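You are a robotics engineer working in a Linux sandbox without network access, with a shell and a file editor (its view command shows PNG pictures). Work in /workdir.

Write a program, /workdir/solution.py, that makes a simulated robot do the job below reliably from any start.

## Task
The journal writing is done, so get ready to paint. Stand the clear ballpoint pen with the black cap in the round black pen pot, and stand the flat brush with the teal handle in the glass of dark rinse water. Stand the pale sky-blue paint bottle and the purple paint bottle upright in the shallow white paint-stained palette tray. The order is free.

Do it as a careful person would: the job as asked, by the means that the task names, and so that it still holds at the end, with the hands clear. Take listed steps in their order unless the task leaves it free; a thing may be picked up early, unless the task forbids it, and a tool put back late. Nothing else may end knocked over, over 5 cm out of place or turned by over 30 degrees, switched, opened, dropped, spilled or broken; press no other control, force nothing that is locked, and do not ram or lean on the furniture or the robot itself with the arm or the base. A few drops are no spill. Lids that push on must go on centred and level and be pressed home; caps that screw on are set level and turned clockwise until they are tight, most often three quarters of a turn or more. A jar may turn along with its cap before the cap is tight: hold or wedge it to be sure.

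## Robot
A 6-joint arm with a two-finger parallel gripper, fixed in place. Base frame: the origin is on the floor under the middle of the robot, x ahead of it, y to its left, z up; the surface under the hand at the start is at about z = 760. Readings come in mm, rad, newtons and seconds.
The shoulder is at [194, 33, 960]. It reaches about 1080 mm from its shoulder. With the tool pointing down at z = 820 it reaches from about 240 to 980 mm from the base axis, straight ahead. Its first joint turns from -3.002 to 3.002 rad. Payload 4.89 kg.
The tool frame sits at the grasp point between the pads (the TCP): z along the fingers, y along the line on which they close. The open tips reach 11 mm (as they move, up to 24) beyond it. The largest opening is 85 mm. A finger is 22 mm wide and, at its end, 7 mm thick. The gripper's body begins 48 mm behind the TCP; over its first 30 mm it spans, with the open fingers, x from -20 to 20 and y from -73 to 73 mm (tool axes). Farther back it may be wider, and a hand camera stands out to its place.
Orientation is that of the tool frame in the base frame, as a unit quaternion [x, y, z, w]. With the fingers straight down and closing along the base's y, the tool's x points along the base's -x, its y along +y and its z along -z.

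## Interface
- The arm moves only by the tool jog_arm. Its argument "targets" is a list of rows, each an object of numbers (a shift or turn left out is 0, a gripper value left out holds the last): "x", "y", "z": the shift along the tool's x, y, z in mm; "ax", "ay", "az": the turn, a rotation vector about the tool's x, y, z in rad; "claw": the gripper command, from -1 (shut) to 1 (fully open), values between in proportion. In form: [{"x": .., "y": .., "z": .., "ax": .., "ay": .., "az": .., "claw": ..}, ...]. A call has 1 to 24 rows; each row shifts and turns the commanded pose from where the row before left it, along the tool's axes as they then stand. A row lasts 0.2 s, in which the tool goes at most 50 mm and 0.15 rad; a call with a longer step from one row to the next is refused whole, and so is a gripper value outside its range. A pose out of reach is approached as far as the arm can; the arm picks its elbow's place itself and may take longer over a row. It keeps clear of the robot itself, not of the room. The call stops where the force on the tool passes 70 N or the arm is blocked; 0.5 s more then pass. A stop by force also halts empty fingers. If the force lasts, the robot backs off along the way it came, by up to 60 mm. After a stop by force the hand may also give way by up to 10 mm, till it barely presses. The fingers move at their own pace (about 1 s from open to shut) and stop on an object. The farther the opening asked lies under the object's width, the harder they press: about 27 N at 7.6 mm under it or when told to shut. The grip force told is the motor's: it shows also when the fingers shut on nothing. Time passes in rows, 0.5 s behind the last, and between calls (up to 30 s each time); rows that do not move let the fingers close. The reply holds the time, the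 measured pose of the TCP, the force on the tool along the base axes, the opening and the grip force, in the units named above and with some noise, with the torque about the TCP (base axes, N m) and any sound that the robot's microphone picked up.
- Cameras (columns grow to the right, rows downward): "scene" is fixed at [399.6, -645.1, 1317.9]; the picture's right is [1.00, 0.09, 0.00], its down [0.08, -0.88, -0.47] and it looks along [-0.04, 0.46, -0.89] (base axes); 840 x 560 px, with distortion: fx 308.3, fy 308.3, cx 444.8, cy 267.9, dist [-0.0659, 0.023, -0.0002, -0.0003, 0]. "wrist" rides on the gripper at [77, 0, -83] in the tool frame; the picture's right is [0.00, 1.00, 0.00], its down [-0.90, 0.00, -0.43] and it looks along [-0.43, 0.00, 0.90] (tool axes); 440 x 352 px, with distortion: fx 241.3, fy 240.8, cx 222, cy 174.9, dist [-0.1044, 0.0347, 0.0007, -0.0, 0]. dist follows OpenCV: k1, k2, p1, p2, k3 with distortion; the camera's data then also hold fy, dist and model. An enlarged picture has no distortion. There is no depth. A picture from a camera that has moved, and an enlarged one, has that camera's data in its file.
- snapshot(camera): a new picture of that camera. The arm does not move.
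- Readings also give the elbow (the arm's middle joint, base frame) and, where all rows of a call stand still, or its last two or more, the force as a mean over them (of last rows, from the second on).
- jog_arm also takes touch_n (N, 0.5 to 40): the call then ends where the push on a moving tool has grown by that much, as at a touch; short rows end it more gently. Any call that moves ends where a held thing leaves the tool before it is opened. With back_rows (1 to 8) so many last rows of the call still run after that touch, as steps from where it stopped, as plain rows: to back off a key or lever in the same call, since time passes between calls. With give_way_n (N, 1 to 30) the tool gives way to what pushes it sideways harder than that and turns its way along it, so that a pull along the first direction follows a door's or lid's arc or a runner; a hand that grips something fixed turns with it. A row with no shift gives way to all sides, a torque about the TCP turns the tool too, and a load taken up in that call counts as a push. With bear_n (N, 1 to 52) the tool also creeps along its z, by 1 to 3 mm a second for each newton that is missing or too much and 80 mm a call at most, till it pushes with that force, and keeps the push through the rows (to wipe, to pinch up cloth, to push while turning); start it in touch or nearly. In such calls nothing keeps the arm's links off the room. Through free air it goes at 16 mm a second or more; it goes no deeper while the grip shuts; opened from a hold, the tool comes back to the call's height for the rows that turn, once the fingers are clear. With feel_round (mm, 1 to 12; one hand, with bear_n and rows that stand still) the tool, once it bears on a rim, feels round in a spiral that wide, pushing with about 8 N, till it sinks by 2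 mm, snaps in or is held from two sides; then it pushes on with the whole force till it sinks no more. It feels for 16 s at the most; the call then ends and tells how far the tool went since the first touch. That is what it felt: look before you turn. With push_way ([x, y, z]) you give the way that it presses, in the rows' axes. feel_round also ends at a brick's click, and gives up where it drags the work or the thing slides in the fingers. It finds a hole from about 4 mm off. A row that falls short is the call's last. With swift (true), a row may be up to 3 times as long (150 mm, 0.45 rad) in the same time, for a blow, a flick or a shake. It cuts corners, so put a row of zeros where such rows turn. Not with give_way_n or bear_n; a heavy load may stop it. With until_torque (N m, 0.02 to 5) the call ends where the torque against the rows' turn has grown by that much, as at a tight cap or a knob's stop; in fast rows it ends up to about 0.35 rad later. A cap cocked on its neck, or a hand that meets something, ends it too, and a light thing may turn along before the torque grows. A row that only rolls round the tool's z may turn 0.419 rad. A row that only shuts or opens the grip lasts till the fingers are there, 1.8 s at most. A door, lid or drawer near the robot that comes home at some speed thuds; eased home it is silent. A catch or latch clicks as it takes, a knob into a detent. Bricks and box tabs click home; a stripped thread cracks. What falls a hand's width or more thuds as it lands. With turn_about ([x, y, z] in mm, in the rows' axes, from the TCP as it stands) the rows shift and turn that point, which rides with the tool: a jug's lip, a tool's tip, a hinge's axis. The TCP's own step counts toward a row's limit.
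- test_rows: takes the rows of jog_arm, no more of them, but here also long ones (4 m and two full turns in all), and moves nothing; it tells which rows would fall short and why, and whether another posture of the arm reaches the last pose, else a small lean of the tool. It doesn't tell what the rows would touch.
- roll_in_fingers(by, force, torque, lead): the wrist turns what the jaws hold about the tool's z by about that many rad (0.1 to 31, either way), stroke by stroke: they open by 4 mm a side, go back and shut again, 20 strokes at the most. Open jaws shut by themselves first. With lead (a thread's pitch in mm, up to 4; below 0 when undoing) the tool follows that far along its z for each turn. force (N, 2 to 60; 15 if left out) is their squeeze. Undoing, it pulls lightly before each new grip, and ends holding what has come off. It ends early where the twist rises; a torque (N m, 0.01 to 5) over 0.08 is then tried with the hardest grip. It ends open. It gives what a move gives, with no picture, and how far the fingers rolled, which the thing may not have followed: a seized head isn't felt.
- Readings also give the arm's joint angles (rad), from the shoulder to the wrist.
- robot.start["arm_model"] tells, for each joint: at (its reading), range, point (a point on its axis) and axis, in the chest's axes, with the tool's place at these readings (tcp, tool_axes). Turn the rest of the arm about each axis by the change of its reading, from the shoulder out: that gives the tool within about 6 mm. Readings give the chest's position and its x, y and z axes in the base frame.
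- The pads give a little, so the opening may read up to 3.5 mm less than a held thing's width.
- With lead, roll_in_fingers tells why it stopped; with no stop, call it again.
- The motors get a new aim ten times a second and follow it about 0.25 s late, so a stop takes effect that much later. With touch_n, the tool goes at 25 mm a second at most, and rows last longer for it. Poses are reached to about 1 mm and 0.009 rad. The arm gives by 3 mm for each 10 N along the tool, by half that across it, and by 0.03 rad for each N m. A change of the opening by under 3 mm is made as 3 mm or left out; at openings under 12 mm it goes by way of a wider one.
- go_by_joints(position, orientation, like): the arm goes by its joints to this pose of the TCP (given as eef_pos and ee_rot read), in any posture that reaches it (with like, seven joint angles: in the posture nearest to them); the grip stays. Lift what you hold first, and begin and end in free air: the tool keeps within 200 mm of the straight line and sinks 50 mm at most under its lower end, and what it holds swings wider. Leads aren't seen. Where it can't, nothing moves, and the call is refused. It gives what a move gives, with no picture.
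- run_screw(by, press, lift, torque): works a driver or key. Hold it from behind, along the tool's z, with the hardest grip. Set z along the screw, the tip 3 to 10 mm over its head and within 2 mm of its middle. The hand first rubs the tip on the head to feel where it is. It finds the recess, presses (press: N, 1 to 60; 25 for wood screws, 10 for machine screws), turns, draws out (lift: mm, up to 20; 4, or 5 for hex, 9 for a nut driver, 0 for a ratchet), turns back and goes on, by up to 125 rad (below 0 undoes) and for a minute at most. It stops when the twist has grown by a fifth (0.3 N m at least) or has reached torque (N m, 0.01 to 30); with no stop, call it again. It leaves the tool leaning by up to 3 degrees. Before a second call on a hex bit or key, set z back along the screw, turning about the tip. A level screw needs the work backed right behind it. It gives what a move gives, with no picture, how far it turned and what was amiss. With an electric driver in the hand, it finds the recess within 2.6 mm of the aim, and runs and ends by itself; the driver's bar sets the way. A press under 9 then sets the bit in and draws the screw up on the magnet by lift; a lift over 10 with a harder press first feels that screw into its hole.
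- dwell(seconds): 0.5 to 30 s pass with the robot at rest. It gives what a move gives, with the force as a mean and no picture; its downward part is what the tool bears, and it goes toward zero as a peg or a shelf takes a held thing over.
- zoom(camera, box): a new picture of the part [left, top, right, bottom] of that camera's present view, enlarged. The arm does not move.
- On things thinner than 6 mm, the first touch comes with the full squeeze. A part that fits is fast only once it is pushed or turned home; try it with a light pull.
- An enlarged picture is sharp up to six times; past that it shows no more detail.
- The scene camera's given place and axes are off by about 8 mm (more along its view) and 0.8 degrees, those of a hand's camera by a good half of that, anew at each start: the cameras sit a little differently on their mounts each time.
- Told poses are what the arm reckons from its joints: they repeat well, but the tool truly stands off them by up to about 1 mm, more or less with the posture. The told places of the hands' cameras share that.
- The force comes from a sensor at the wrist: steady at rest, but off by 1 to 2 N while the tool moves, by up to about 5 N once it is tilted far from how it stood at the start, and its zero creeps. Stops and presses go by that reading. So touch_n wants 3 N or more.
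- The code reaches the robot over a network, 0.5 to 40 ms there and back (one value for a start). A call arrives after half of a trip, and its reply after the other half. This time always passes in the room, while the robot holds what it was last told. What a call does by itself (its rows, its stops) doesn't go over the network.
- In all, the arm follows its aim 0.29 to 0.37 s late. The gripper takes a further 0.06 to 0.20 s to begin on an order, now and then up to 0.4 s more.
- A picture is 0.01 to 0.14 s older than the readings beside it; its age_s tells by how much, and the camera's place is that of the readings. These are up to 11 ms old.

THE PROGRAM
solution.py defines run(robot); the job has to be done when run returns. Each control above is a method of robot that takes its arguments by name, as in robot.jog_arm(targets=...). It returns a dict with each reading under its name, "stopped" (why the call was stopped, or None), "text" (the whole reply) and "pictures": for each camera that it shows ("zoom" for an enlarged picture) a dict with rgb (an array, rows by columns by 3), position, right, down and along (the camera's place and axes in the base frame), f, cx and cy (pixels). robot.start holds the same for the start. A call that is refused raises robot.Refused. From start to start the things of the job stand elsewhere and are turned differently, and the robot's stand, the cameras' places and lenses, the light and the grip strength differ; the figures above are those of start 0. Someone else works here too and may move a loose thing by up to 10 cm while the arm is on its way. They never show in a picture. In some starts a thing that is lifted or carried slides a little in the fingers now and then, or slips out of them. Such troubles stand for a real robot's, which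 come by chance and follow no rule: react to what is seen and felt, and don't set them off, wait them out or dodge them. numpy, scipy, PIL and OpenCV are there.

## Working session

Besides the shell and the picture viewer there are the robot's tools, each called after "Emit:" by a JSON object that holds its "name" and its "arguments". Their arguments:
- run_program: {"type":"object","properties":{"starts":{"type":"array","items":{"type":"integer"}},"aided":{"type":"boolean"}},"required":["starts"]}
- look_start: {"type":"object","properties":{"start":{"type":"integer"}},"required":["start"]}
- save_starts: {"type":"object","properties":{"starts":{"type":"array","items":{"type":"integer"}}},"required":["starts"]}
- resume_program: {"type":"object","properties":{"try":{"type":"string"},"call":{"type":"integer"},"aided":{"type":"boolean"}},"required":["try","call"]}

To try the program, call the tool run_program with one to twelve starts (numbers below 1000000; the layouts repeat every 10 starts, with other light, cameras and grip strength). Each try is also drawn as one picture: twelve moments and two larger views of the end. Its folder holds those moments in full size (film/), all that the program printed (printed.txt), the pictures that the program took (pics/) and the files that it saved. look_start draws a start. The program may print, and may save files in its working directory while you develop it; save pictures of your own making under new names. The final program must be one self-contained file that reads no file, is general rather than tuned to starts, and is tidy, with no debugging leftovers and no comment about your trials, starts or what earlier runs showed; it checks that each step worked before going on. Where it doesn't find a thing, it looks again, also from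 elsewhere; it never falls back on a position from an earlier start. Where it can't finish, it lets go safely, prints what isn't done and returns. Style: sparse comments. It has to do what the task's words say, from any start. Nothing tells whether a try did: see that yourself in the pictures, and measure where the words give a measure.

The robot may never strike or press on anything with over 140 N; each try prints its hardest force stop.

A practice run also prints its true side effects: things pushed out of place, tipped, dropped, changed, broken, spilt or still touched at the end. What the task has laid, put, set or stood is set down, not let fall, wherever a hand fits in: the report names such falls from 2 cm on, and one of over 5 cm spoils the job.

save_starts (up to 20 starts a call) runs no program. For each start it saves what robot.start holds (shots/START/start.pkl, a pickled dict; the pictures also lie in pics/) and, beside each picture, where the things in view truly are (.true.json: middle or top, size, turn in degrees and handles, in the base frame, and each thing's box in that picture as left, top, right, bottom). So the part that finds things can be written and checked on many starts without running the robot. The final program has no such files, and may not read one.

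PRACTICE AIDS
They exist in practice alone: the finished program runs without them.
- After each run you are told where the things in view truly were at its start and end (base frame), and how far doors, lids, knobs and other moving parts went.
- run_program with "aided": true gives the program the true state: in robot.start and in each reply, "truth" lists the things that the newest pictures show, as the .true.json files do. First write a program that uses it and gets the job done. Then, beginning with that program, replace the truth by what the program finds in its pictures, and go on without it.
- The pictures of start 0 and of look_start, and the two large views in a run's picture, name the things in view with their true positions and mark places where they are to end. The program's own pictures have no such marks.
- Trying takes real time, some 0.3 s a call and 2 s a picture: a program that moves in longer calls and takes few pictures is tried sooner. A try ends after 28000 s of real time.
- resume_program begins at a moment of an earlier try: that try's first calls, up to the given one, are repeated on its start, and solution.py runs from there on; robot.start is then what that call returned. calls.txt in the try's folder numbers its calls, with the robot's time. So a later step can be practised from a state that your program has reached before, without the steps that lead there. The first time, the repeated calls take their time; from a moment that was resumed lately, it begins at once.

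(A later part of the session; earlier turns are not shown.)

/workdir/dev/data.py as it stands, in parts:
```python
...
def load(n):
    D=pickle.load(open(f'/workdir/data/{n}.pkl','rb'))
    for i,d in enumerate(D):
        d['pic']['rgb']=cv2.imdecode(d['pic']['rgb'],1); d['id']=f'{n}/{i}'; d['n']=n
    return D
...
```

Emit:
{"name": "run_program", "arguments": {"starts": [310,311,312,313,314,315,316,317,318,319]}}

```text
start 310: the program ran to its end; ended at 543 s after 2611 calls; force stops 0; side effects: none; picture: runs/033_start310/film.png
truly, at the start (base frame, mm): ballpoint pen middle [363.0, -661.0, 768.0], turned -175.0 degrees; pen pot middle [161.0, -467.0, 809.0], turned -179.0 degrees; flat brush middle [14.0, -586.0, 765.0], turned 49.0 degrees; rinse glass middle [424.0, -341.0, 800.0], turned 29.0 degrees; paint bottle middle [867.0, -438.0, 807.0], turned 37.0 degrees; palette tray top [606.0, -57.0, 764.0], turned -112.0 degrees; paint bottle middle [869.0, -473.0, 807.0], turned -73.0 degrees; palette tray middle [606.0, -57.0, 769.0], turned -112.0 degrees
truly, at the end (base frame, mm): ballpoint pen middle [154.0, -470.0, 823.0], turned -113.0 degrees; pen pot middle [161.0, -467.0, 809.0], turned -179.0 degrees; flat brush middle [-30.0, -612.0, 765.0], turned 48.0 degrees; rinse glass middle [424.0, -341.0, 800.0], turned 29.0 degrees; paint bottle middle [622.0, -22.0, 808.0], turned 123.0 degrees; palette tray top [606.0, -57.0, 764.0], turned -112.0 degrees; paint bottle middle [589.0, -93.0, 808.0], turned 54.0 degrees; pen cap middle [127.0, -498.0, 879.0], turned -113.0 degrees; paint towel middle [333.0, -798.0, 774.0], its own corners [[364.0, -690.0, 766.0], [353.0, -693.0, 772.0], [343.0, -685.0, 776.0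], [368.0, -695.0, 783.0]], 27% lying open; kraft art board middle [125.0, -839.0, 761.0], turned -42.0 degrees
truly, parts that move: journal front pages turns from 0 (shut) to 183 (open) degrees: 180.8 at the start, 180.8 to 180.8 on the way, 180.8 at the end; blue paint flip lid turns from 0 (shut) to 150 (open) degrees: -0 at the start, -0 to 0.7 on the way, -0 at the end; pink clip jaw turns from 0 (shut) to 34 (open) degrees: 11.9 at the start, 11.9 to 11.9 on the way, 11.9 at the end; pink paint flip lid turns from 0 (shut) to 150 (open) degrees: -0 at the start, -0 to -0 on the way, -0 at the end; purple paint flip lid turns from 0 (shut) to 150 (open) degrees: -0 at the start, -0 to 0.1 on the way, 0 at the end; written journal page turns from 0 (shut) to 181 (open) degrees: -0 at the start, -0 to -0 on the way, -0 at the end; stamp case lid turns from 0 (shut) to 175 (open) degrees: -0 at the start, -0 to -0 on the way, -0 at the end; blank journal page turns from 0 (shut) to 181 (open) degrees: -0 at the start, -0 to -0 on the way, -0 at the end
there is no way for the arm
there is no way for the arm
there is no way for the arm
there is no way for the arm
there is no way for the arm
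there is no way for the arm
there is no way for the arm
there is no way for the arm
there is no way for the arm
there is no way for the arm
there is no way for the arm
there is no way for the arm
there is no way for the arm
there is no way for the arm
there is no way for the arm
Not done: the brush is not standing in the glass.

start 311: the program ran to its end; ended at 366 s after 256 calls; force stops 0; side effects: none; picture: runs/033_start311/film.png
truly, at the start (base frame, mm): ballpoint pen middle [327.0, -696.0, 768.0], turned -175.0 degrees; pen pot middle [45.0, -702.0, 809.0], turned -79.0 degrees; flat brush middle [148.0, -469.0, 765.0], turned -25.0 degrees; rinse glass middle [385.0, -358.0, 800.0], turned -10.0 degrees; paint bottle middle [832.0, -474.0, 807.0], turned 37.0 degrees; palette tray top [574.0, -59.0, 764.0], turned 139.0 degrees; paint bottle middle [833.0, -508.0, 807.0], turned -73.0 degrees; pebble picture offcut middle [683.0, -237.0, 764.0], its own corners [[678.0, -216.0, 764.0], [665.0, -225.0, 764.0], [687.0, -258.0, 763.0], [700.0, -249.0, 764.0]], 100% lying open; cream paper sheet middle [746.0, -233.0, 763.0], its own corners [[741.0, -137.0, 763.0], [651.0, -216.0, 763.0], [750.0, -329.0, 763.0], [840.0, -249.0, 763.0]], 100% lying open; night picture middle [752.0, -244.0, 764.0], its own corners [[763.0, -206.0, 764.0], [714.0, -241.0, 764.0], [742.0, -282.0, 764.0], [791.0, -247.0, 764.0]], 100% lying open; tree picture middle [770.0, -286.0, 765.0], its own corners [[837.0, -255.0, 764.0], [713.0, -238.0, 764.0], [703.0, -318.0, 763.0], [826.0, -334.0, 766.0]], 100% lying open; blue paint flip lid middle [832.0, -474.0, 859.0], turned to -0.0 degrees (shut 0.0, open 150.0); paint bottle cap middle [832.0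, -474.0, 848.0], turned 37.0 degrees; palette tray middle [574.0, -59.0, 769.0], turned 139.0 degrees; journal front pages middle [550.0, -578.0, 771.0], turned to 180.8 degrees (shut 0.0, open 183.0); pink clip jaw middle [669.0, -564.0, 783.0], turned to 11.9 degrees (shut 0.0, open 34.0)
truly, at the end (base frame, mm): ballpoint pen middle [40.0, -699.0, 822.0], turned 137.0 degrees; pen pot middle [45.0, -702.0, 809.0], turned -79.0 degrees; flat brush middle [377.0, -389.0, 845.0], turned 80.0 degrees; rinse glass middle [385.0, -358.0, 800.0], turned -10.0 degrees; paint bottle middle [603.0, -84.0, 808.0], turned 140.0 degrees; palette tray top [574.0, -59.0, 764.0], turned 139.0 degrees; paint bottle middle [546.0, -33.0, 808.0], turned -20.0 degrees; pen cap middle [2.0, -684.0, 878.0], turned 137.0 degrees; kraft art board middle [90.0, -875.0, 761.0], turned -42.0 degrees; paint towel middle [298.0, -834.0, 774.0], its own corners [[329.0, -726.0, 766.0], [318.0, -728.0, 772.0], [307.0, -720.0, 776.0], [332.0, -731.0, 783.0]], 27% lying open; wooden stamp middle [-10.0, -1008.0, 773.0], turned -138.0 degrees; wooden stamp middle [43.0, -1061.0, 773.0], turned -131.0 degrees
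truly, parts that move: blue paint flip lid turns from 0 (shut) to 150 (open) degrees: -0 at the start, -0 to 0.1 on the way, -0 at the end; journal front pages turns from 0 (shut) to 183 (open) degrees: 180.8 at the start, 180.8 to 180.8 on the way, 180.8 at the end; pink clip jaw turns from 0 (shut) to 34 (open) degrees: 11.9 at the start, 11.9 to 11.9 on the way, 11.9 at the end; pink paint flip lid turns from 0 (shut) to 150 (open) degrees: -0 at the start, -0 to -0 on the way, -0 at the end; purple paint flip lid turns from 0 (shut) to 150 (open) degrees: -0 at the start, -0 to 0.4 on the way, -0 at the end; written journal page turns from 0 (shut) to 181 (open) degrees: -0 at the start, -0 to -0 on the way, -0 at the end; stamp case lid turns from 0 (shut) to 175 (open) degrees: -0 at the start, -0 to -0 on the way, -0 at the end
the pen has shifted in the fingers
Done: the pen, the brush and both bottles are in their places.

start 312: the program ran to its end; ended at 373 s after 258 calls; force stops 0; side effects: none; picture: runs/033_start312/film.png
truly, at the start (base frame, mm): ballpoint pen middle [724.0, -261.0, 768.0], turned -130.0 degrees; pen pot middle [455.0, -536.0, 809.0], turned 73.0 degrees; flat brush middle [494.0, -277.0, 765.0], turned -173.0 degrees; rinse glass middle [417.0, -156.0, 800.0], turned 94.0 degrees; paint bottle middle [923.0, 253.0, 807.0], turned 82.0 degrees; palette tray top [449.0, 186.0, 764.0], turned -106.0 degrees; paint bottle middle [948.0, 230.0, 807.0], turned -28.0 degrees; journal front pages middle [798.0, -20.0, 771.0], turned to 180.8 degrees (shut 0.0, open 183.0); written journal page middle [862.0, -138.0, 775.0], turned to -0.0 degrees (shut 0.0, open 181.0); art journal middle [865.0, -139.0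, 769.0], turned -61.0 degrees; pen cap middle [681.0, -315.0, 769.0], turned -130.0 degrees; palette tray middle [449.0, 186.0, 769.0], turned -106.0 degrees; pink clip jaw middle [871.0, 74.0, 783.0], turned to 11.9 degrees (shut 0.0, open 34.0); pink clip middle [873.0, 76.0, 771.0], turned -136.0 degrees
truly, at the end (base frame, mm): ballpoint pen middle [449.0, -534.0, 822.0], turned 172.0 degrees; pen pot middle [455.0, -536.0, 809.0], turned 73.0 degrees; flat brush middle [441.0, -134.0, 844.0], turned -138.0 degrees; rinse glass middle [417.0, -156.0, 800.0], turned 94.0 degrees; paint bottle middle [458.0, 224.0, 808.0], turned -180.0 degrees; palette tray top [449.0, 186.0, 764.0], turned -106.0 degrees; paint bottle middle [437.0, 150.0, 808.0], turned 94.0 degrees; pen cap middle [409.0, -540.0, 878.0], turned 172.0 degrees; kraft art board middle [682.0, -555.0, 761.0], turned 3.0 degrees; wooden stamp middle [705.0, -720.0, 773.0], turned -93.0 degrees; wooden stamp middle [780.0, -720.0, 773.0], turned -86.0 degrees; paint towel middle [800.0, -379.0, 774.0], its own corners [[746.0, -281.0, 766.0], [740.0, -290.0, 772.0], [727.0, -292.0, 776.0], [752.0, -282.0, 783.0]], 27% lying open
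truly, parts that move: journal front pages turns from 0 (shut) to 183 (open) degrees: 180.8 at the start, 180.8 to 180.8 on the way, 180.8 at the end; written journal page turns from 0 (shut) to 181 (open) degrees: -0 at the start, -0 to -0 on the way, -0 at the end; pink clip jaw turns from 0 (shut) to 34 (open) degrees: 11.9 at the start, 11.9 to 11.9 on the way, 11.9 at the end; blue paint flip lid turns from 0 (shut) to 150 (open) degrees: -0 at the start, -0 to -0 on the way, -0 at the end; purple paint flip lid turns from 0 (shut) to 150 (open) degrees: -0 at the start, -0 to 0.3 on the way, -0 at the end; pink paint flip lid turns from 0 (shut) to 150 (open) degrees: -0 at the start, -0 to -0 on the way, -0 at the end; stamp case lid turns from 0 (shut) to 175 (open) degrees: -0 at the start, -0 to -0 on the way, -0 at the end; blank journal page turns from 0 (shut) to 181 (open) degrees: -0 at the start, -0 to -0 on the way, -0 at the end
Done: the pen, the brush and both bottles are in their places.

start 313: the program ran to its end; ended at 366 s after 257 calls; force stops 0; side effects: none; picture: runs/033_start313/film.png
truly, at the start (base frame, mm): ballpoint pen middle [674.0, -311.0, 768.0], turned -130.0 degrees; pen pot middle [538.0, -468.0, 811.0], turned 95.0 degrees; flat brush middle [337.0, -472.0, 765.0], turned 104.0 degrees; rinse glass middle [511.0, -118.0, 800.0], turned 74.0 degrees; paint bottle middle [873.0, 203.0, 807.0], turned 82.0 degrees; palette tray top [382.0, 81.0, 764.0], turned 79.0 degrees; paint bottle middle [899.0, 180.0, 807.0], turned -28.0 degrees
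truly, at the end (base frame, mm): ballpoint pen middle [530.0, -466.0, 824.0], turned -93.0 degrees; pen pot middle [538.0, -468.0, 811.0], turned 95.0 degrees; flat brush middle [525.0, -90.0, 845.0], turned -119.0 degrees; rinse glass middle [511.0, -118.0, 800.0], turned 74.0 degrees; paint bottle middle [390.0, 120.0, 808.0], turned 60.0 degrees; paint bottle middle [374.0, 45.0, 808.0], turned -74.0 degrees; pen cap middle [490.0, -475.0, 878.0], turned -93.0 degrees; kraft art board middle [632.0, -605.0, 761.0], turned 3.0 degrees; paint towel middle [750.0, -429.0, 774.0], its own corners [[695.0, -331.0, 766.0], [690.0, -340.0, 772.0], [677.0, -342.0, 776.0], [702.0, -332.0, 783.0]], 27% lying open; wooden stamp middle [655.0, -770.0, 773.0], turned -93.0 degrees; wooden stamp middle [730.0, -770.0, 773.0], turned -86.0 degrees; heat tool switch middle [898.0, -638.0, 812.0], slid to 0.0 (shut 0.0, open 12.0); heat tool middle [874.0, -650.0, 784.0], turned -152.0 degrees
truly, parts that move: journal front pages turns from 0 (shut) to 183 (open) degrees: 180.8 at the start, 180.8 to 180.8 on the way, 180.8 at the end; pink clip jaw turns from 0 (shut) to 34 (open) degrees: 11.9 at the start, 11.9 to 11.9 on the way, 11.9 at the end; blue paint flip lid turns from 0 (shut) to 150 (open) degrees: -0 at the start, -0 to 0.7 on the way, -0 at the end; purple paint flip lid turns from 0 (shut) to 150 (open) degrees: -0 at the start, -0 to 0.1 on the way, -0 at the end; pink paint flip lid turns from 0 (shut) to 150 (open) degrees: -0 at the start, -0 to -0 on the way, -0 at the end; written journal page turns from 0 (shut) to 181 (open) degrees: -0 at the start, -0 to -0 on the way, -0 at the end; blank journal page turns from 0 (shut) to 181 (open) degrees: -0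 at the start, -0 to -0 on the way, -0 at the end; stamp case lid turns from 0 (shut) to 175 (open) degrees: -0 at the start, -0 to -0 on the way, -0 at the end
Done: the pen, the brush and both bottles are in their places.

start 314: the program ran to its end; ended at 577 s after 424 calls; force stops 0; side effects: purple paint tipped; picture: runs/033_start314/film.png
truly, at the start (base frame, mm): ballpoint pen middle [363.0, -661.0, 768.0], turned -175.0 degrees; pen pot middle [87.0, -699.0, 809.0], turned 104.0 degrees; flat brush middle [81.0, -558.0, 765.0], turned 49.0 degrees; rinse glass middle [270.0, -349.0, 800.0], turned 21.0 degrees; paint bottle middle [867.0, -438.0, 807.0], turned 37.0 degrees; palette tray top [625.0, -34.0, 764.0], turned -84.0 degrees; paint bottle middle [869.0, -473.0, 807.0], turned -73.0 degrees; palette tray middle [625.0, -34.0, 769.0], turned -84.0 degrees; pebble picture offcut middle [718.0, -202.0, 764.0], its own corners [[713.0, -181.0, 764.0], [700.0, -190.0, 764.0], [723.0, -223.0, 763.0], [736.0, -214.0, 764.0]], 100% lying open
truly, at the end (base frame, mm): ballpoint pen middle [82.0, -697.0, 823.0], turned 141.0 degrees; pen pot middle [87.0, -699.0, 809.0], turned 104.0 degrees; flat brush middle [238.0, -347.0, 844.0], turned -8.0 degrees; rinse glass middle [270.0, -349.0, 800.0], turned 21.0 degrees; paint bottle middle [630.0, -69.0, 808.0], turned 53.0 degrees; palette tray top [625.0, -34.0, 764.0], turned -84.0 degrees; paint bottle middle [932.0, -502.0, 780.0], turned -121.0 degrees; pen cap middle [45.0, -681.0, 878.0], turned 141.0 degrees; kraft art board middle [125.0, -839.0, 761.0], turned -42.0 degrees; paint towel middle [333.0, -798.0, 774.0], its own corners [[364.0, -690.0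, 766.0], [353.0, -693.0, 772.0], [343.0, -685.0, 776.0], [368.0, -696.0, 783.0]], 27% lying open; wooden stamp middle [25.0, -972.0, 773.0], turned -138.0 degrees; wooden stamp middle [78.0, -1025.0, 773.0], turned -131.0 degrees; wooden stamp middle [11.0, -1057.0, 773.0], turned -129.0 degrees; heat tool middle [265.0, -1043.0, 784.0], turned 163.0 degrees; heat tool switch middle [290.0, -1051.0, 812.0], slid to 0.0 (shut 0.0, open 12.0)
truly, parts that move: journal front pages turns from 0 (shut) to 183 (open) degrees: 180.8 at the start, 180.8 to 180.8 on the way, 180.8 at the end; blue paint flip lid turns from 0 (shut) to 150 (open) degrees: -0 at the start, -0 to 0.8 on the way, 0 at the end; pink clip jaw turns from 0 (shut) to 34 (open) degrees: 11.9 at the start, 11.9 to 11.9 on the way, 11.9 at the end; pink paint flip lid turns from 0 (shut) to 150 (open) degrees: -0 at the start, -0 to -0 on the way, -0 at the end; purple paint flip lid turns from 0 (shut) to 150 (open) degrees: -0 at the start, -0 to -0 on the way, -0 at the end; written journal page turns from 0 (shut) to 181 (open) degrees: -0 at the start, -0 to -0 on the way, -0 at the end; stamp case lid turns from 0 (shut) to 175 (open) degrees: -0 at the start, -0 to -0 on the way, -0 at the end; heat tool switch slides from 0 (shut) to 12 (open) mm: 0 at the start, 0 to 0 on the way, 0 at the end
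the purple slipped out of the fingers; looking for it
there is no way for the arm
there is no way for the arm
there is no way for the arm
there is no way for the arm
the brush slipped out of the fingers; looking for it
the brush has shifted in the fingers
there is no way for the arm
there is no way for the arm
there is no way for the arm
there is no way for the arm
there is no way for the arm
there is no way for the arm
there is no way for the arm
there is no way for the arm
there is no way for the arm
there is no way for the arm
Not done: the purple bottle is not standing in the tray.

start 315: the program ran to its end; ended at 3349 s after 3013 calls; force stops 0; side effects: paint bottle was let fall 5 cm into its place; picture: runs/033_start315/film.png
truly, at the start (base frame, mm): ballpoint pen middle [674.0, -211.0, 768.0], turned -130.0 degrees; pen pot middle [368.0, -457.0, 809.0], turned 174.0 degrees; flat brush middle [391.0, -219.0, 765.0], turned -127.0 degrees; rinse glass middle [490.0, 86.0, 800.0], turned -87.0 degrees; paint bottle middle [873.0, 303.0, 807.0], turned 82.0 degrees; palette tray top [434.0, 318.0, 764.0], turned -82.0 degrees; paint bottle middle [899.0, 280.0, 807.0], turned -28.0 degrees; pen cap middle [631.0, -265.0, 769.0], turned -130.0 degrees; paint towel middle [750.0, -329.0, 774.0], its own corners [[695.0, -231.0, 766.0], [690.0, -240.0, 772.0], [677.0, -242.0, 776.0], [702.0, -232.0, 783.0]], 27% lying open; written journal page middle [812.0, -89.0, 775.0], turned to -0.0 degrees (shut 0.0, open 181.0); art journal middle [815.0, -89.0, 769.0], turned -61.0 degrees; journal front pages middle [748.0, 29.0, 771.0], turned to 180.8 degrees (shut 0.0, open 183.0)
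truly, at the end (base frame, mm): ballpoint pen middle [362.0, -456.0, 823.0], turned -164.0 degrees; pen pot middle [368.0, -457.0, 809.0], turned 174.0 degrees; flat brush middle [483.0, 110.0, 844.0], turned -64.0 degrees; rinse glass middle [490.0, 86.0, 800.0], turned -87.0 degrees; paint bottle middle [440.0, 281.0, 808.0], turned 44.0 degrees; palette tray top [434.0, 318.0, 764.0], turned -82.0 degrees; paint bottle middle [442.0, 394.0, 808.0], turned -45.0 degrees; pen cap middle [322.0, -460.0, 879.0], turned -164.0 degrees; kraft art board middle [632.0, -505.0, 761.0], turned 3.0 degrees; wooden stamp middle [655.0, -670.0, 773.0], turned -93.0 degrees
truly, parts that move: written journal page turns from 0 (shut) to 181 (open) degrees: -0 at the start, -0 to -0 on the way, -0 at the end; journal front pages turns from 0 (shut) to 183 (open) degrees: 180.8 at the start, 180.8 to 180.8 on the way, 180.8 at the end; blank journal page turns from 0 (shut) to 181 (open) degrees: -0 at the start, -0 to -0 on the way, -0 at the end; blue paint flip lid turns from 0 (shut) to 150 (open) degrees: -0 at the start, -0 to 0.3 on the way, -0 at the end; pink paint flip lid turns from 0 (shut) to 150 (open) degrees: -0 at the start, -0 to -0 on the way, -0 at the end; purple paint flip lid turns from 0 (shut) to 150 (open) degrees: -0 at the start, -0 to 0.2 on the way, -0 at the end; pink clip jaw turns from 0 (shut) to 34 (open) degrees: 11.9 at the start, 11.9 to 11.9 on the way, 11.9 at the end; stamp case lid turns from 0 (shut) to 175 (open) degrees: -0 at the start, -0 to -0 on the way, -0 at the end
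the purple slipped out of the fingers; looking for it
the purple slipped out of the fingers; looking for it
the brush has shifted in the fingers
the hand could not get at the brush
there is no way for the arm
the hand could not get at the brush
there is no way for the arm
there is no way for the arm
there is no way for the arm
the hand could not get at the brush
the hand could not get at the brush
the hand could not get at the brush
there is no way for the arm
the hand could not get at the brush
there is no way for the arm
there is no way for the arm
there is no way for the arm
Not done: the brush is not standing in the glass.

start 316: the program ran to its end; ended at 389 s after 267 calls; force stops 0; side effects: none; picture: runs/033_start316/film.png
truly, at the start (base frame, mm): ballpoint pen middle [674.0, -261.0, 768.0], turned -130.0 degrees; pen pot middle [439.0, -506.0, 809.0], turned 111.0 degrees; flat brush middle [559.0, -395.0, 765.0], turned 92.0 degrees; rinse glass middle [540.0, -70.0, 800.0], turned 61.0 degrees; paint bottle middle [873.0, 253.0, 807.0], turned 82.0 degrees; palette tray top [382.0, -22.0, 764.0], turned -86.0 degrees; paint bottle middle [899.0, 230.0, 807.0], turned -28.0 degrees; pen cap middle [631.0, -315.0, 769.0], turned -130.0 degrees; palette tray middle [382.0, -22.0, 769.0], turned -86.0 degrees; paint towel middle [750.0, -379.0, 774.0], its own corners [[695.0, -281.0, 766.0], [690.0, -290.0, 772.0], [677.0, -292.0, 776.0], [702.0, -282.0, 783.0]], 27% lying open; written journal page middle [812.0, -139.0, 775.0], turned to -0.0 degrees (shut 0.0, open 181.0); art journal middle [815.0, -139.0, 769.0], turned -61.0 degrees; journal front pages middle [747.0, -21.0, 771.0], turned to 180.8 degrees (shut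 0.0, open 183.0)
truly, at the end (base frame, mm): ballpoint pen middle [433.0, -503.0, 823.0], turned -143.0 degrees; pen pot middle [439.0, -506.0, 809.0], turned 111.0 degrees; flat brush middle [552.0, -100.0, 844.0], turned 112.0 degrees; rinse glass middle [540.0, -70.0, 800.0], turned 61.0 degrees; paint bottle middle [386.0, -60.0, 808.0], turned -11.0 degrees; palette tray top [382.0, -22.0, 764.0], turned -86.0 degrees; paint bottle middle [380.0, 17.0, 808.0], turned -90.0 degrees; pen cap middle [394.0, -507.0, 879.0], turned -143.0 degrees; kraft art board middle [632.0, -555.0, 761.0], turned 3.0 degrees; wooden stamp middle [655.0, -720.0, 773.0], turned -93.0 degrees; paint towel middle [750.0, -379.0, 774.0], its own corners [[695.0, -281.0, 766.0], [690.0, -290.0, 772.0], [677.0, -292.0, 776.0], [702.0, -282.0, 783.0]], 27% lying open; wooden stamp middle [730.0, -720.0, 773.0], turned -86.0 degrees; wooden stamp middle [705.0, -790.0, 773.0], turned -84.0 degrees
truly, parts that move: written journal page turns from 0 (shut) to 181 (open) degrees: -0 at the start, -0 to -0 on the way, -0 at the end; journal front pages turns from 0 (shut) to 183 (open) degrees: 180.8 at the start, 180.8 to 180.8 on the way, 180.8 at the end; blue paint flip lid turns from 0 (shut) to 150 (open) degrees: -0 at the start, -0 to -0 on the way, -0 at the end; purple paint flip lid turns from 0 (shut) to 150 (open) degrees: -0 at the start, -0 to 0.3 on the way, 0 at the end; pink paint flip lid turns from 0 (shut) to 150 (open) degrees: -0 at the start, -0 to -0 on the way, -0 at the end; pink clip jaw turns from 0 (shut) to 34 (open) degrees: 11.9 at the start, 11.9 to 11.9 on the way, 11.9 at the end; stamp case lid turns from 0 (shut) to 175 (open) degrees: -0 at the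 start, -0 to -0 on the way, -0 at the end; heat tool switch slides from 0 (shut) to 12 (open) mm: 0 at the start, 0 to 0 on the way, 0 at the end
Done: the pen, the brush and both bottles are in their places.

start 317: the program ran to its end; ended at 362 s after 257 calls; force stops 0; side effects: none; picture: runs/033_start317/film.png
truly, at the start (base frame, mm): ballpoint pen middle [624.0, -261.0, 768.0], turned -130.0 degrees; pen pot middle [384.0, -568.0, 809.0], turned -1.0 degrees; flat brush middle [298.0, -370.0, 765.0], turned -75.0 degrees; rinse glass middle [348.0, -79.0, 800.0], turned 60.0 degrees; paint bottle middle [823.0, 253.0, 807.0], turned 82.0 degrees; palette tray top [386.0, 229.0, 764.0], turned -82.0 degrees; paint bottle middle [849.0, 230.0, 807.0], turned -28.0 degrees; pen cap middle [581.0, -315.0, 769.0], turned -130.0 degrees; journal front pages middle [697.0, -21.0, 771.0], turned to 180.8 degrees (shut 0.0, open 183.0); written journal page middle [762.0, -139.0, 775.0], turned to -0.0 degrees (shut 0.0, open 181.0); art journal middle [765.0, -139.0, 769.0], turned -61.0 degrees
truly, at the end (base frame, mm): ballpoint pen middle [379.0, -566.0, 822.0], turned 155.0 degrees; pen pot middle [384.0, -568.0, 809.0], turned -1.0 degrees; flat brush middle [330.0, -106.0, 844.0], turned 56.0 degrees; rinse glass middle [348.0, -79.0, 800.0], turned 60.0 degrees; paint bottle middle [391.0, 191.0, 808.0], turned 40.0 degrees; palette tray top [386.0, 229.0, 764.0], turned -82.0 degrees; paint bottle middle [381.0, 272.0, 808.0], turned -57.0 degrees; pen cap middle [338.0, -565.0, 878.0], turned 155.0 degrees; kraft art board middle [582.0, -555.0, 761.0], turned 3.0 degrees; wooden stamp middle [605.0, -720.0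, 773.0], turned -93.0 degrees; wooden stamp middle [680.0, -720.0, 773.0], turned -86.0 degrees; wooden stamp middle [655.0, -790.0, 773.0], turned -84.0 degrees; paint towel middle [700.0, -379.0, 774.0], its own corners [[645.0, -281.0, 766.0], [640.0, -290.0, 772.0], [627.0, -292.0, 776.0], [652.0, -282.0, 783.0]], 27% lying open
truly, parts that move: journal front pages turns from 0 (shut) to 183 (open) degrees: 180.8 at the start, 180.8 to 180.8 on the way, 180.8 at the end; written journal page turns from 0 (shut) to 181 (open) degrees: -0 at the start, -0 to -0 on the way, -0 at the end; pink clip jaw turns from 0 (shut) to 34 (open) degrees: 11.9 at the start, 11.9 to 11.9 on the way, 11.9 at the end; blue paint flip lid turns from 0 (shut) to 150 (open) degrees: -0 at the start, -0 to 0.4 on the way, -0 at the end; purple paint flip lid turns from 0 (shut) to 150 (open) degrees: -0 at the start, -0 to 0.5 on the way, 0 at the end; pink paint flip lid turns from 0 (shut) to 150 (open) degrees: -0 at the start, -0 to -0 on the way, -0 at the end; stamp case lid turns from 0 (shut) to 175 (open) degrees: -0 at the start, -0 to -0 on the way, -0 at the end; heat tool switch slides from 0 (shut) to 12 (open) mm: 0 at the start, 0 to 0 on the way, 0 at the end
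Done: the pen, the brush and both bottles are in their places.

start 318: the program ran to its end; ended at 374 s after 267 calls; force stops 0; side effects: none; picture: runs/033_start318/film.png
truly, at the start (base frame, mm): ballpoint pen middle [674.0, -311.0, 768.0], turned -130.0 degrees; pen pot middle [367.0, -571.0, 809.0], turned 104.0 degrees; flat brush middle [386.0, -468.0, 765.0], turned 168.0 degrees; rinse glass middle [487.0, -127.0, 800.0], turned 18.0 degrees; paint bottle middle [873.0, 203.0, 807.0], turned 82.0 degrees; palette tray top [439.0, 81.0, 764.0], turned -58.0 degrees; paint bottle middle [898.0, 180.0, 807.0], turned -28.0 degrees; pebble picture offcut middle [600.0, 265.0, 764.0], its own corners [[582.0, 277.0, 764.0], [579.0, 261.0, 764.0], [618.0, 253.0, 763.0], [621.0, 269.0, 764.0]], 100% lying open; cream paper sheet middle [642.0, 313.0, 763.0], its own corners [[571.0, 377.0, 763.0], [564.0, 257.0, 763.0], [713.0, 248.0, 763.0], [721.0, 368.0, 763.0]], 100% lying open; night picture middle [655.0, 309.0, 764.0], its own corners [[635.0, 343.0, 764.0], [625.0, 284.0, 764.0], [674.0, 276.0, 764.0], [685.0, 335.0, 764.0]], 100% lying open; tree picture middle [697.0, 292.0, 765.0], its own corners [[722.0, 362.0, 764.0], [623.0, 285.0, 764.0], [671.0, 222.0, 763.0], [770.0, 298.0, 766.0]], 100% lying open; palette tray middle [439.0, 81.0, 769.0], turned -58.0 degrees; lake picture middle [748.0, 296.0, 765.0], its own corners [[755.0, 353.0, 764.0], [692.0, 282.0, 764.0], [740.0, 239.0, 764.0], [804.0, 309.0, 764.0]], 100% lying open; blue paint flip lid middle [873.0, 203.0, 859.0], turned to -0.0 degrees (shut 0.0, open 150.0); grey paper scrap middle [753.0, 295.0, 764.0], its own corners [[721.0, 347.0, 764.0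], [715.0, 247.0, 764.0], [785.0, 243.0, 764.0], [791.0, 343.0, 764.0]], 100% lying open; paint bottle cap middle [873.0, 203.0, 848.0], turned 82.0 degrees
truly, at the end (base frame, mm): ballpoint pen middle [361.0, -568.0, 823.0], turned 176.0 degrees; pen pot middle [367.0, -571.0, 809.0], turned 105.0 degrees; flat brush middle [492.0, -158.0, 844.0], turned 103.0 degrees; rinse glass middle [487.0, -127.0, 800.0], turned 18.0 degrees; paint bottle middle [455.0, 53.0, 808.0], turned 90.0 degrees; palette tray top [439.0, 81.0, 764.0], turned -58.0 degrees; paint bottle middle [416.0, 118.0, 808.0], turned -9.0 degrees; pen cap middle [321.0, -565.0, 878.0], turned 176.0 degrees; kraft art board middle [632.0, -605.0, 761.0], turned 3.0 degrees; wooden stamp middle [655.0, -770.0, 773.0], turned -93.0 degrees
truly, parts that move: blue paint flip lid turns from 0 (shut) to 150 (open) degrees: -0 at the start, -0 to 0.4 on the way, -0 at the end; journal front pages turns from 0 (shut) to 183 (open) degrees: 180.8 at the start, 180.8 to 180.8 on the way, 180.8 at the end; pink clip jaw turns from 0 (shut) to 34 (open) degrees: 11.9 at the start, 11.9 to 11.9 on the way, 11.9 at the end; purple paint flip lid turns from 0 (shut) to 150 (open) degrees: -0 at the start, -0 to 0.5 on the way, 0 at the end; pink paint flip lid turns from 0 (shut) to 150 (open) degrees: -0 at the start, -0 to -0 on the way, -0 at the end; written journal page turns from 0 (shut) to 181 (open) degrees: -0 at the start, -0 to -0 on the way, -0 at the end; blank journal page turns from 0 (shut) to 181 (open) degrees: -0 at the start, -0 to -0 on the way, -0 at the end; stamp case lid turns from 0 (shut) to 175 (open) degrees: -0 at the start, -0 to -0 on the way, -0 at the end
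Done: the pen, the brush and both bottles are in their places.

start 319: the program ran to its end; ended at 444 s after 320 calls; force stops 0; side effects: none; picture: runs/033_start319/film.png
truly, at the start (base frame, mm): ballpoint pen middle [624.0, -261.0, 768.0], turned -130.0 degrees; pen pot middle [418.0, -598.0, 809.0], turned -79.0 degrees; flat brush middle [474.0, -198.0, 765.0], turned 78.0 degrees; rinse glass middle [456.0, -27.0, 800.0], turned 55.0 degrees; paint bottle middle [823.0, 253.0, 807.0], turned 82.0 degrees; palette tray top [361.0, 246.0, 764.0], turned -22.0 degrees; paint bottle middle [849.0, 230.0, 807.0], turned -28.0 degrees; blue paint flip lid middle [823.0, 253.0, 859.0], turned to -0.0 degrees (shut 0.0, open 150.0); pebble picture offcut middle [550.0, 315.0, 764.0], its own corners [[532.0, 327.0, 764.0], [529.0, 311.0, 764.0], [568.0, 303.0, 763.0], [571.0, 319.0, 764.0]], 100% lying open; paint bottle cap middle [823.0, 253.0, 848.0], turned 82.0 degrees; purple paint flip lid middle [849.0, 230.0, 859.0], turned to -0.0 degrees (shut 0.0, open 150.0); paint bottle cap middle [849.0, 230.0, 848.0], turned -28.0 degrees; night picture middle [605.0, 359.0, 764.0], its own corners [[585.0, 393.0, 764.0], [575.0, 334.0, 764.0], [624.0, 325.0, 764.0], [635.0, 384.0, 764.0]], 100% lying open; tree picture middle [647.0, 342.0, 765.0], its own corners [[672.0, 411.0, 764.0], [573.0, 335.0, 764.0], [622.0, 272.0, 763.0], [721.0, 348.0, 766.0]], 100% lying open; cream paper sheet middle [592.0, 362.0, 763.0], its own corners [[521.0, 427.0, 763.0], [514.0, 307.0, 763.0], [663.0, 298.0, 763.0], [671.0, 418.0, 763.0]], 100% lying open; pink paint flip lid middle [866.0, 199.0, 859.0], turned to -0.0 degrees (shut 0.0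, open 150.0)
truly, at the end (base frame, mm): ballpoint pen middle [414.0, -602.0, 823.0], turned -147.0 degrees; pen pot middle [418.0, -598.0, 809.0], turned -79.0 degrees; flat brush middle [472.0, 0.0, 844.0], turned -118.0 degrees; rinse glass middle [456.0, -27.0, 800.0], turned 55.0 degrees; paint bottle middle [397.0, 233.0, 808.0], turned 48.0 degrees; palette tray top [361.0, 246.0, 764.0], turned -22.0 degrees; pen cap middle [399.0, -639.0, 878.0], turned -147.0 degrees; kraft art board middle [582.0, -555.0, 761.0], turned 3.0 degrees; wooden stamp middle [605.0, -720.0, 773.0], turned -93.0 degrees; wooden stamp middle [680.0, -720.0, 773.0], turned -86.0 degrees; wooden stamp middle [655.0, -790.0, 773.0], turned -84.0 degrees; paint towel middle [700.0, -379.0, 774.0], its own corners [[645.0, -281.0, 766.0], [640.0, -290.0, 772.0], [627.0, -292.0, 776.0], [652.0, -282.0, 783.0]], 27% lying open; wooden stamp middle [730.0, -790.0, 773.0], turned -98.0 degrees
truly, parts that move: blue paint flip lid turns from 0 (shut) to 150 (open) degrees: -0 at the start, -0 to 0.5 on the way, -0 at the end; purple paint flip lid turns from 0 (shut) to 150 (open) degrees: -0 at the start, -0 to 0.8 on the way, 0 at the end; pink paint flip lid turns from 0 (shut) to 150 (open) degrees: -0 at the start, -0 to -0 on the way, -0 at the end; journal front pages turns from 0 (shut) to 183 (open) degrees: 180.8 at the start, 180.8 to 180.8 on the way, 180.8 at the end; written journal page turns from 0 (shut) to 181 (open) degrees: -0 at the start, -0 to -0 on the way, -0 at the end; pink clip jaw turns from 0 (shut) to 34 (open) degrees: 11.9 at the start, 11.9 to 11.9 on the way, 11.9 at the end; stamp case lid turns from 0 (shut) to 175 (open) degrees: -0 at the start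, -0 to -0 on the way, -0 at the end; heat tool switch slides from 0 (shut) to 12 (open) mm: 0 at the start, 0 to 0 on the way, 0 at the end
the blue would not go into the tray
Done: the pen, the brush and both bottles are in their places.
```

```bash
cd /workdir/runs/033_start310; ls; ls pics | wc -l; sed -n 1,3p calls.txt; grep -n "test_rows" calls.txt | head -3; cd /workdir/dev; cat mc.py | head -50; python -c "
import pickle; d=pickle.load(open('mast.pkl','rb')); print(type(d), len(d)); print(d[:3] if isinstance(d,list) else list(d)[:3])" | cut -c1-600
```

```text
calls.txt
film
film.png
pics
printed.txt
solution.py
190
1 0.1 s test_rows
2 3.8 s jog_arm
3 4.6 s jog_arm
1:1 0.1 s test_rows
5:5 4.9 s test_rows
9:9 7.9 s test_rows
import sys; sys.path.insert(0,'/workdir/dev')
from job import *
import json,glob,pickle
class Fake:
    Refused=KeyError
    def __init__(s,k): s.start=pickle.load(open(f'/workdir/shots/{k}/start.pkl','rb'))
    def test_rows(s,targets): return {}
def layout(k):
    d=json.load(open(sorted(glob.glob(f'/workdir/shots/{k}/**/*scene*.true.json',recursive=True))[0]))['things']
    g=lambda n:[t for t in d if t['name']==n]
    P=lambda t,z,p:np.r_[t.get('centre',t.get('top'))[:2],z,np.radians(t['yaw']),p]
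    b=g('paint bottle'); K=dict(tray=P(g('palette tray')[0],777,0),glass=P(g('rinse glass')[0],840,TURN/4),pot=P(g('pen pot')[0],857,TURN/4),
      blue=P(b[0],851.5,TURN/4),purple=P(b[1],851.5,TURN/4),brush=P(g('flat brush')[0],766,0),pen=P(g('ballpoint pen')[0],768,0))
    K['pink']=2*K['purple']-K['blue']; return K
def sample(job,K,name,rng):
    home=K[HOMES[name]]
    while True:
        s=rng.random()**0.7; c=K[name][:2]*(1-s)+home[:2]*s+rng.normal(size=2)*45
        pose=np.r_[c,780 if name in PAINTS else 766,rng.random()*TURN,0]
        L,r=SHAPES[name][:2]; pts=pose[:3]+np.linspace(-L/2+r,L/2-r,9)[:,None]*heading(pose[3])
        posts=job.eyes.posts(without=name)
        if name in STICKS: posts=[p for p in posts if p[3]>790 or True]
        if clearance(pts,17 if name in PAINTS else 4,[(x,y,rr,t+30) for x,y,rr,t in posts])>0: return pose
if __name__=='__main__':
    rng=np.random.default_rng(0)
    for name in HOMES:
        res=[]
        for k in range(10):
            job=Job(Fake(k)); K=layout(k); job.eyes.known=dict(K)
            t=K['tray']
            if name!='blue': job.eyes.known['blue']=np.r_[t[:2]+38*heading(t[3])[:2],852,0,TURN/4]
            if name in STICKS: job.eyes.known['purple']=np.r_[t[:2]-38*heading(t[3])[:2],852,0,TURN/4]
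            for _ in range(40):
                pose=sample(job,K,name,rng); row=[]
                for f in [job.grasps]+([job.rough_grasps] if hasattr(job,'rough_grasps') else []):
                    stops,R,cost,op=f(name,pose)
                    row.append(np.isfinite(job.arm.merits(stops,R,job.eyes.posts(without=name),op,7)).any())
                res.append([row[0],any(row)])
        print(name,np.mean(res,0))
<class 'list'> 300
[(-1, 662.1770123928726, 900.6125526431869, -0.2754158856382832, [array([-1.28493949,  0.63921356,  1.29883148,  1.6670974 ,  1.62082476,
       -0.17811878]), array([-1.33992813,  0.63919598,  1.2988611 ,  1.66710889,  1.62082172,
       -0.17810783]), array([-1.3949175 ,  0.63917719,  1.29889278,  1.66712126,  1.62081887,
       -0.17809757]), array([-1.44990763,  0.63915725,  1.29892641,  1.66713448,  1.62081623,
       -0.17808805]), array([-1.50489855,  0.63913621,  1.2989619 ,  1.6671485 ,  1.6208138 ,
       -0.17807929]), array([-1.55989028,  0.63911416,  1.29899914,  1.66716328,  1.62081159,
       -0.17807131]), array([-1.61488285,  0.63909114,  1.29903801,  1.66717878,  1.6208096 ,
       -0.17806414]), array([-1.66987629,  0.63906723,  1.2990784 ,  1.66719494,  1.62080784,
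       -0.17805781]), array([-1.72487061,  0.6390425 ,  1.29912019,  1.66721173,  1.62080632,
       -0.17805233]), array([-1.77986582,  0.63901703,  1.29916324,  1.66722908,  1.62080504,
       -0.17804771]), array([-1.83486195,  0.6389909 ,  1.29920743,  1.66724695,  1.62080401,
       -0.17804398]), array([-1.88985901,  0.63896418,  1.29925263,  1.66726528,  1.62080322,
       -0.17804114]), array([-1.944857  ,  0.63893695,  1.2992987 ,  1.66728403,  1.62080268,
       -0.1780392 ]), array([-1.99985594,  0.6389093 ,  1.29934549,  1.66730312,  1.6208024 ,
       -0.17803818]), array([-2.05485582,  0.6388813 ,  1.29939287,  1.6673225 ,  1.62080236,
       -0.17803806]), array([-2.10985664,  0.63885306,  1.2994407 ,  1.66734212,  1.62080258,
       -0.17803885]), array([-2.1648584 ,  0.63882464,  1.29948882,  1.66736191,  1.62080306,
       -0.17804056]), array([-2.21986111,  0.63879614,  1.2995371 ,  1.66738182,  1.62080378,
       -0.17804316]), array([-2.27486474,  0.63876764,  1.29958539,  1.66740178,  1.62080475,
       -0.17804667]), array([-2.32986929,  0.63873922,  1.29963354,  1.66742173,  1.62080597,
       -0.17805106]), array([-2.38487474,  0.63871099,  1.2996814 ,  1.66744162,  1.62080743,
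       -0.17805632]), array([-2.43988108,  0.63868301,  1.29972884,  1.66746139,  1.62080913,
       -0.17806244]), array([-2.49488829,  0.63865537,  1.2997757 ,  1.66748096,  1.62081106,
       -0.17806939]), array([-2.54989635,  0.63862817,  1.29982185,  1.6675003 ,  1.62081321,
       -0.17807717])], "would fall short: row 14, 15, 16, 17, 18, 19, 20, 21, 22, 23, 24 (row 14: the arm would meet the robot's body; short by 9.0 mm and 0.017 rad; no clear posture reaches the last pose from here; it does with the tool turned by [0.506, -0.017, 0.105] rad about the base axes)"), (-1, 643.9814654603078, 1089.0935900034392, 0.026174994879253732, [array([-1.31150407,  0.3188245 ,  1.34146736,  1.68588384,  1.56530199,
       -0.21143376]), array([-1.36649143,  0.31880586,  1.34149238,  1.68589028,  1.56530232,
       -0.21142113]), array([-1.42147965,  0.31878593,  1.34151912,  1.68589716,  1.56530262,
       -0.21140935]), array([-1.47646875,  0.31876478,  1.3415475 ,  1.68590445,  1.5653029 ,
       -0.21139845]), array([-1.53145877,  0.31874248,  1.34157743,  1.68591213,  1.56530315,
       -0.21138848]), array([-1.58644975,  0.31871908,  1.34160882,  1.68592018,  1.56530338,
       -0.21137945]), array([-1.6414417 ,  0.31869466,  1.34164158,  1.68592856,  1.56530359,
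       -0.21137141]), array([-1.69643465,  0.3186693 ,  1.3416756 ,  1.68593726,  1.56530377,
       -0.21136436]), array([-1.75142862,  0.31864306,  1.34171079,  1.68594624,  1.56530392,
       -0.21135834]), array([-1.80642364,  0.31861604,  1.34174704,  1.68595549,  1.56530405,
       -0.21135335]), array([-1.86141971,  0.31858831,  1.34178423,  1.68596498,  1.56530415,
       -0.21134943]), array([-1.91641685,  0.31855995,  1.34182226,  1.68597466,  1.56530422,
       -0.21134657]), array([-1.97141507,  0.31853106,  1.341861  ,  1.68598453,  1.56530427,
       -0.21134478]), array([-2.02641436,  0.31850171,  1.34190036,  1.68599453,  1.56530429,
       -0.21134408]), array([-2.08141475,  0.318472  ,  1.34194019,  1.68600466,  1.56530428,
       -0.21134447]), array([-2.13641622,  0.31844202,  1.34198039,  1.68601487,  1.56530424,
       -0.21134593]), array([-2.19141876,  0.31841185,  1.34202083,  1.68602513,  1.56530417,
       -0.21134848]), array([-2.24642238,  0.3183816 ,  1.34206139,  1.68603541,  1.56530408,
       -0.2113521 ]), array([-2.30142706,  0.31835134,  1.34210195,  1.68604569,  1.56530396,
       -0.21135677]), array([-2.35643279,  0.31832118,  1.34214238,  1.68605593,  1.56530382,
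       -0.2113625 ]), array([-2.41143954,  0.3182912 ,  1.34218256,  1.68606609,  1.56530364,
       -0.21136925]), array([-2.4664473 ,  0.31826149,  1.34222238,  1.68607616,  1.56530344,
       -0.21137701]), array([-2.52145605,  0.31823215,  1.3422617 ,  1.68608609,  1.56530322,
       -0.21138576]), array([-2.57646576,  0.31820326,  1.34230042,  1.68609586,  1.56530297,
       -0.21139546])], "would fall short: row 12, 13, 14, 15, 16, 17, 18, 19, 20, 21, 22, 23, 24 (row 12: the arm would meet the robot's body; short by 15.0 mm and 0.017 rad; another posture of the arm reaches the last pose)"), (-1, 794.4425659525416, 803.7700858752404, 0.13779326785796642, [array([-1.27678132,  0.85092297,  1.28571805,  2.27231322,  1.54663799,
       -0.17513992]), array([-1.33177038,  0.85090708,  1.28574936,  2.2723289 ,  1.54663947,
       -0.17512907]), array([-1.38676012,  0.85089009,  1.28578282,  2.27234562,  1.54664086,
       -0.17511891]), array([-1.44175059,  0.85087206,  1.28581833,  2.27236333,  1.54664215,
       -0.17510946]), array([-1.4967418 ,  0.85085304,  1.28585578,  2.27238197,  1.54664334,
       -0.17510075]), array([-1.55173379,  0.85083309,  1.28589507,  2.27240149,  1.54664442,
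       -0.17509281]), array([-1.60672657,  0.85081226,  1.28593606,  2.27242182,  1.5466454 ,
       -0.17508566]), array([-1.66172018,  0.85079062,  1.28597864,  2.27244292,  1.54664626,
       -0.17507932]), array([-1.71671463,  0.85076823,  1.28602269,  2.27246471,  1.54664701,
       -0.17507382]), array([-1.77170993,  0.85074517,  1.28606805,  2.27248713,  1.54664765,
       -0.17506916]), array([-1.82670611,  0.8507215 ,  1.28611461,  2.2725101 ,  1.54664817,
       -0.17506537]), array([-1.88170317,  0.85069729,  1.28616221,  2.27253357,  1.54664856,
       -0.17506246]), array([-1.93670112,  0.85067262,  1.28621072,  2.27255745,  1.54664884,
       -0.17506043]), array([-1.99169996,  0.85064756,  1.28625998,  2.27258168,  1.546649  ,
       -0.17505928]), array([-2.04669971,  0.85062219,  1.28630985,  2.27260619,  1.54664903,
       -0.17505904]), array([-2.10170037,  0.85059658,  1.28636018,  2.2726309 ,  1.54664894,
       -0.17505968]), array([-2.15670192,  0.85057082,  1.28641081,  2.27265572,  1.54664873,
       -0.17506122]), array([-2.21170437,  0.85054497,  1.28646159,  2.2726806 ,  1.5466484 ,
       -0.17506365]), array([-2.26670771,  0.85051912,  1.28651237,  2.27270546,  1.54664795,
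       -0.17506696]), array([-2.32171192,  0.85049335,  1.286563  ,  2.27273021,  1.54664738,
       -0.17507113]), array([-2.376717  ,  0.85046774,  1.28661332,  2.27275479,  1.54664669,
       -0.17507617]), array([-2.43172293,  0.85044235,  1.28666317,  2.27277911,  1.54664589,
       -0.17508205]), array([-2.4867297 ,  0.85041727,  1.28671241,  2.27280312,  1.54664497,
       -0.17508875]), array([-2.54173727,  0.85039258,  1.2867609 ,  2.27282673,  1.54664395,
       -0.17509626])], "would fall short: row 19, 20, 21, 22, 23, 24 (row 19: the arm would meet the robot's body; short by 41.0 mm and 0.052 rad; another posture of the arm reaches the last pose)")]
```

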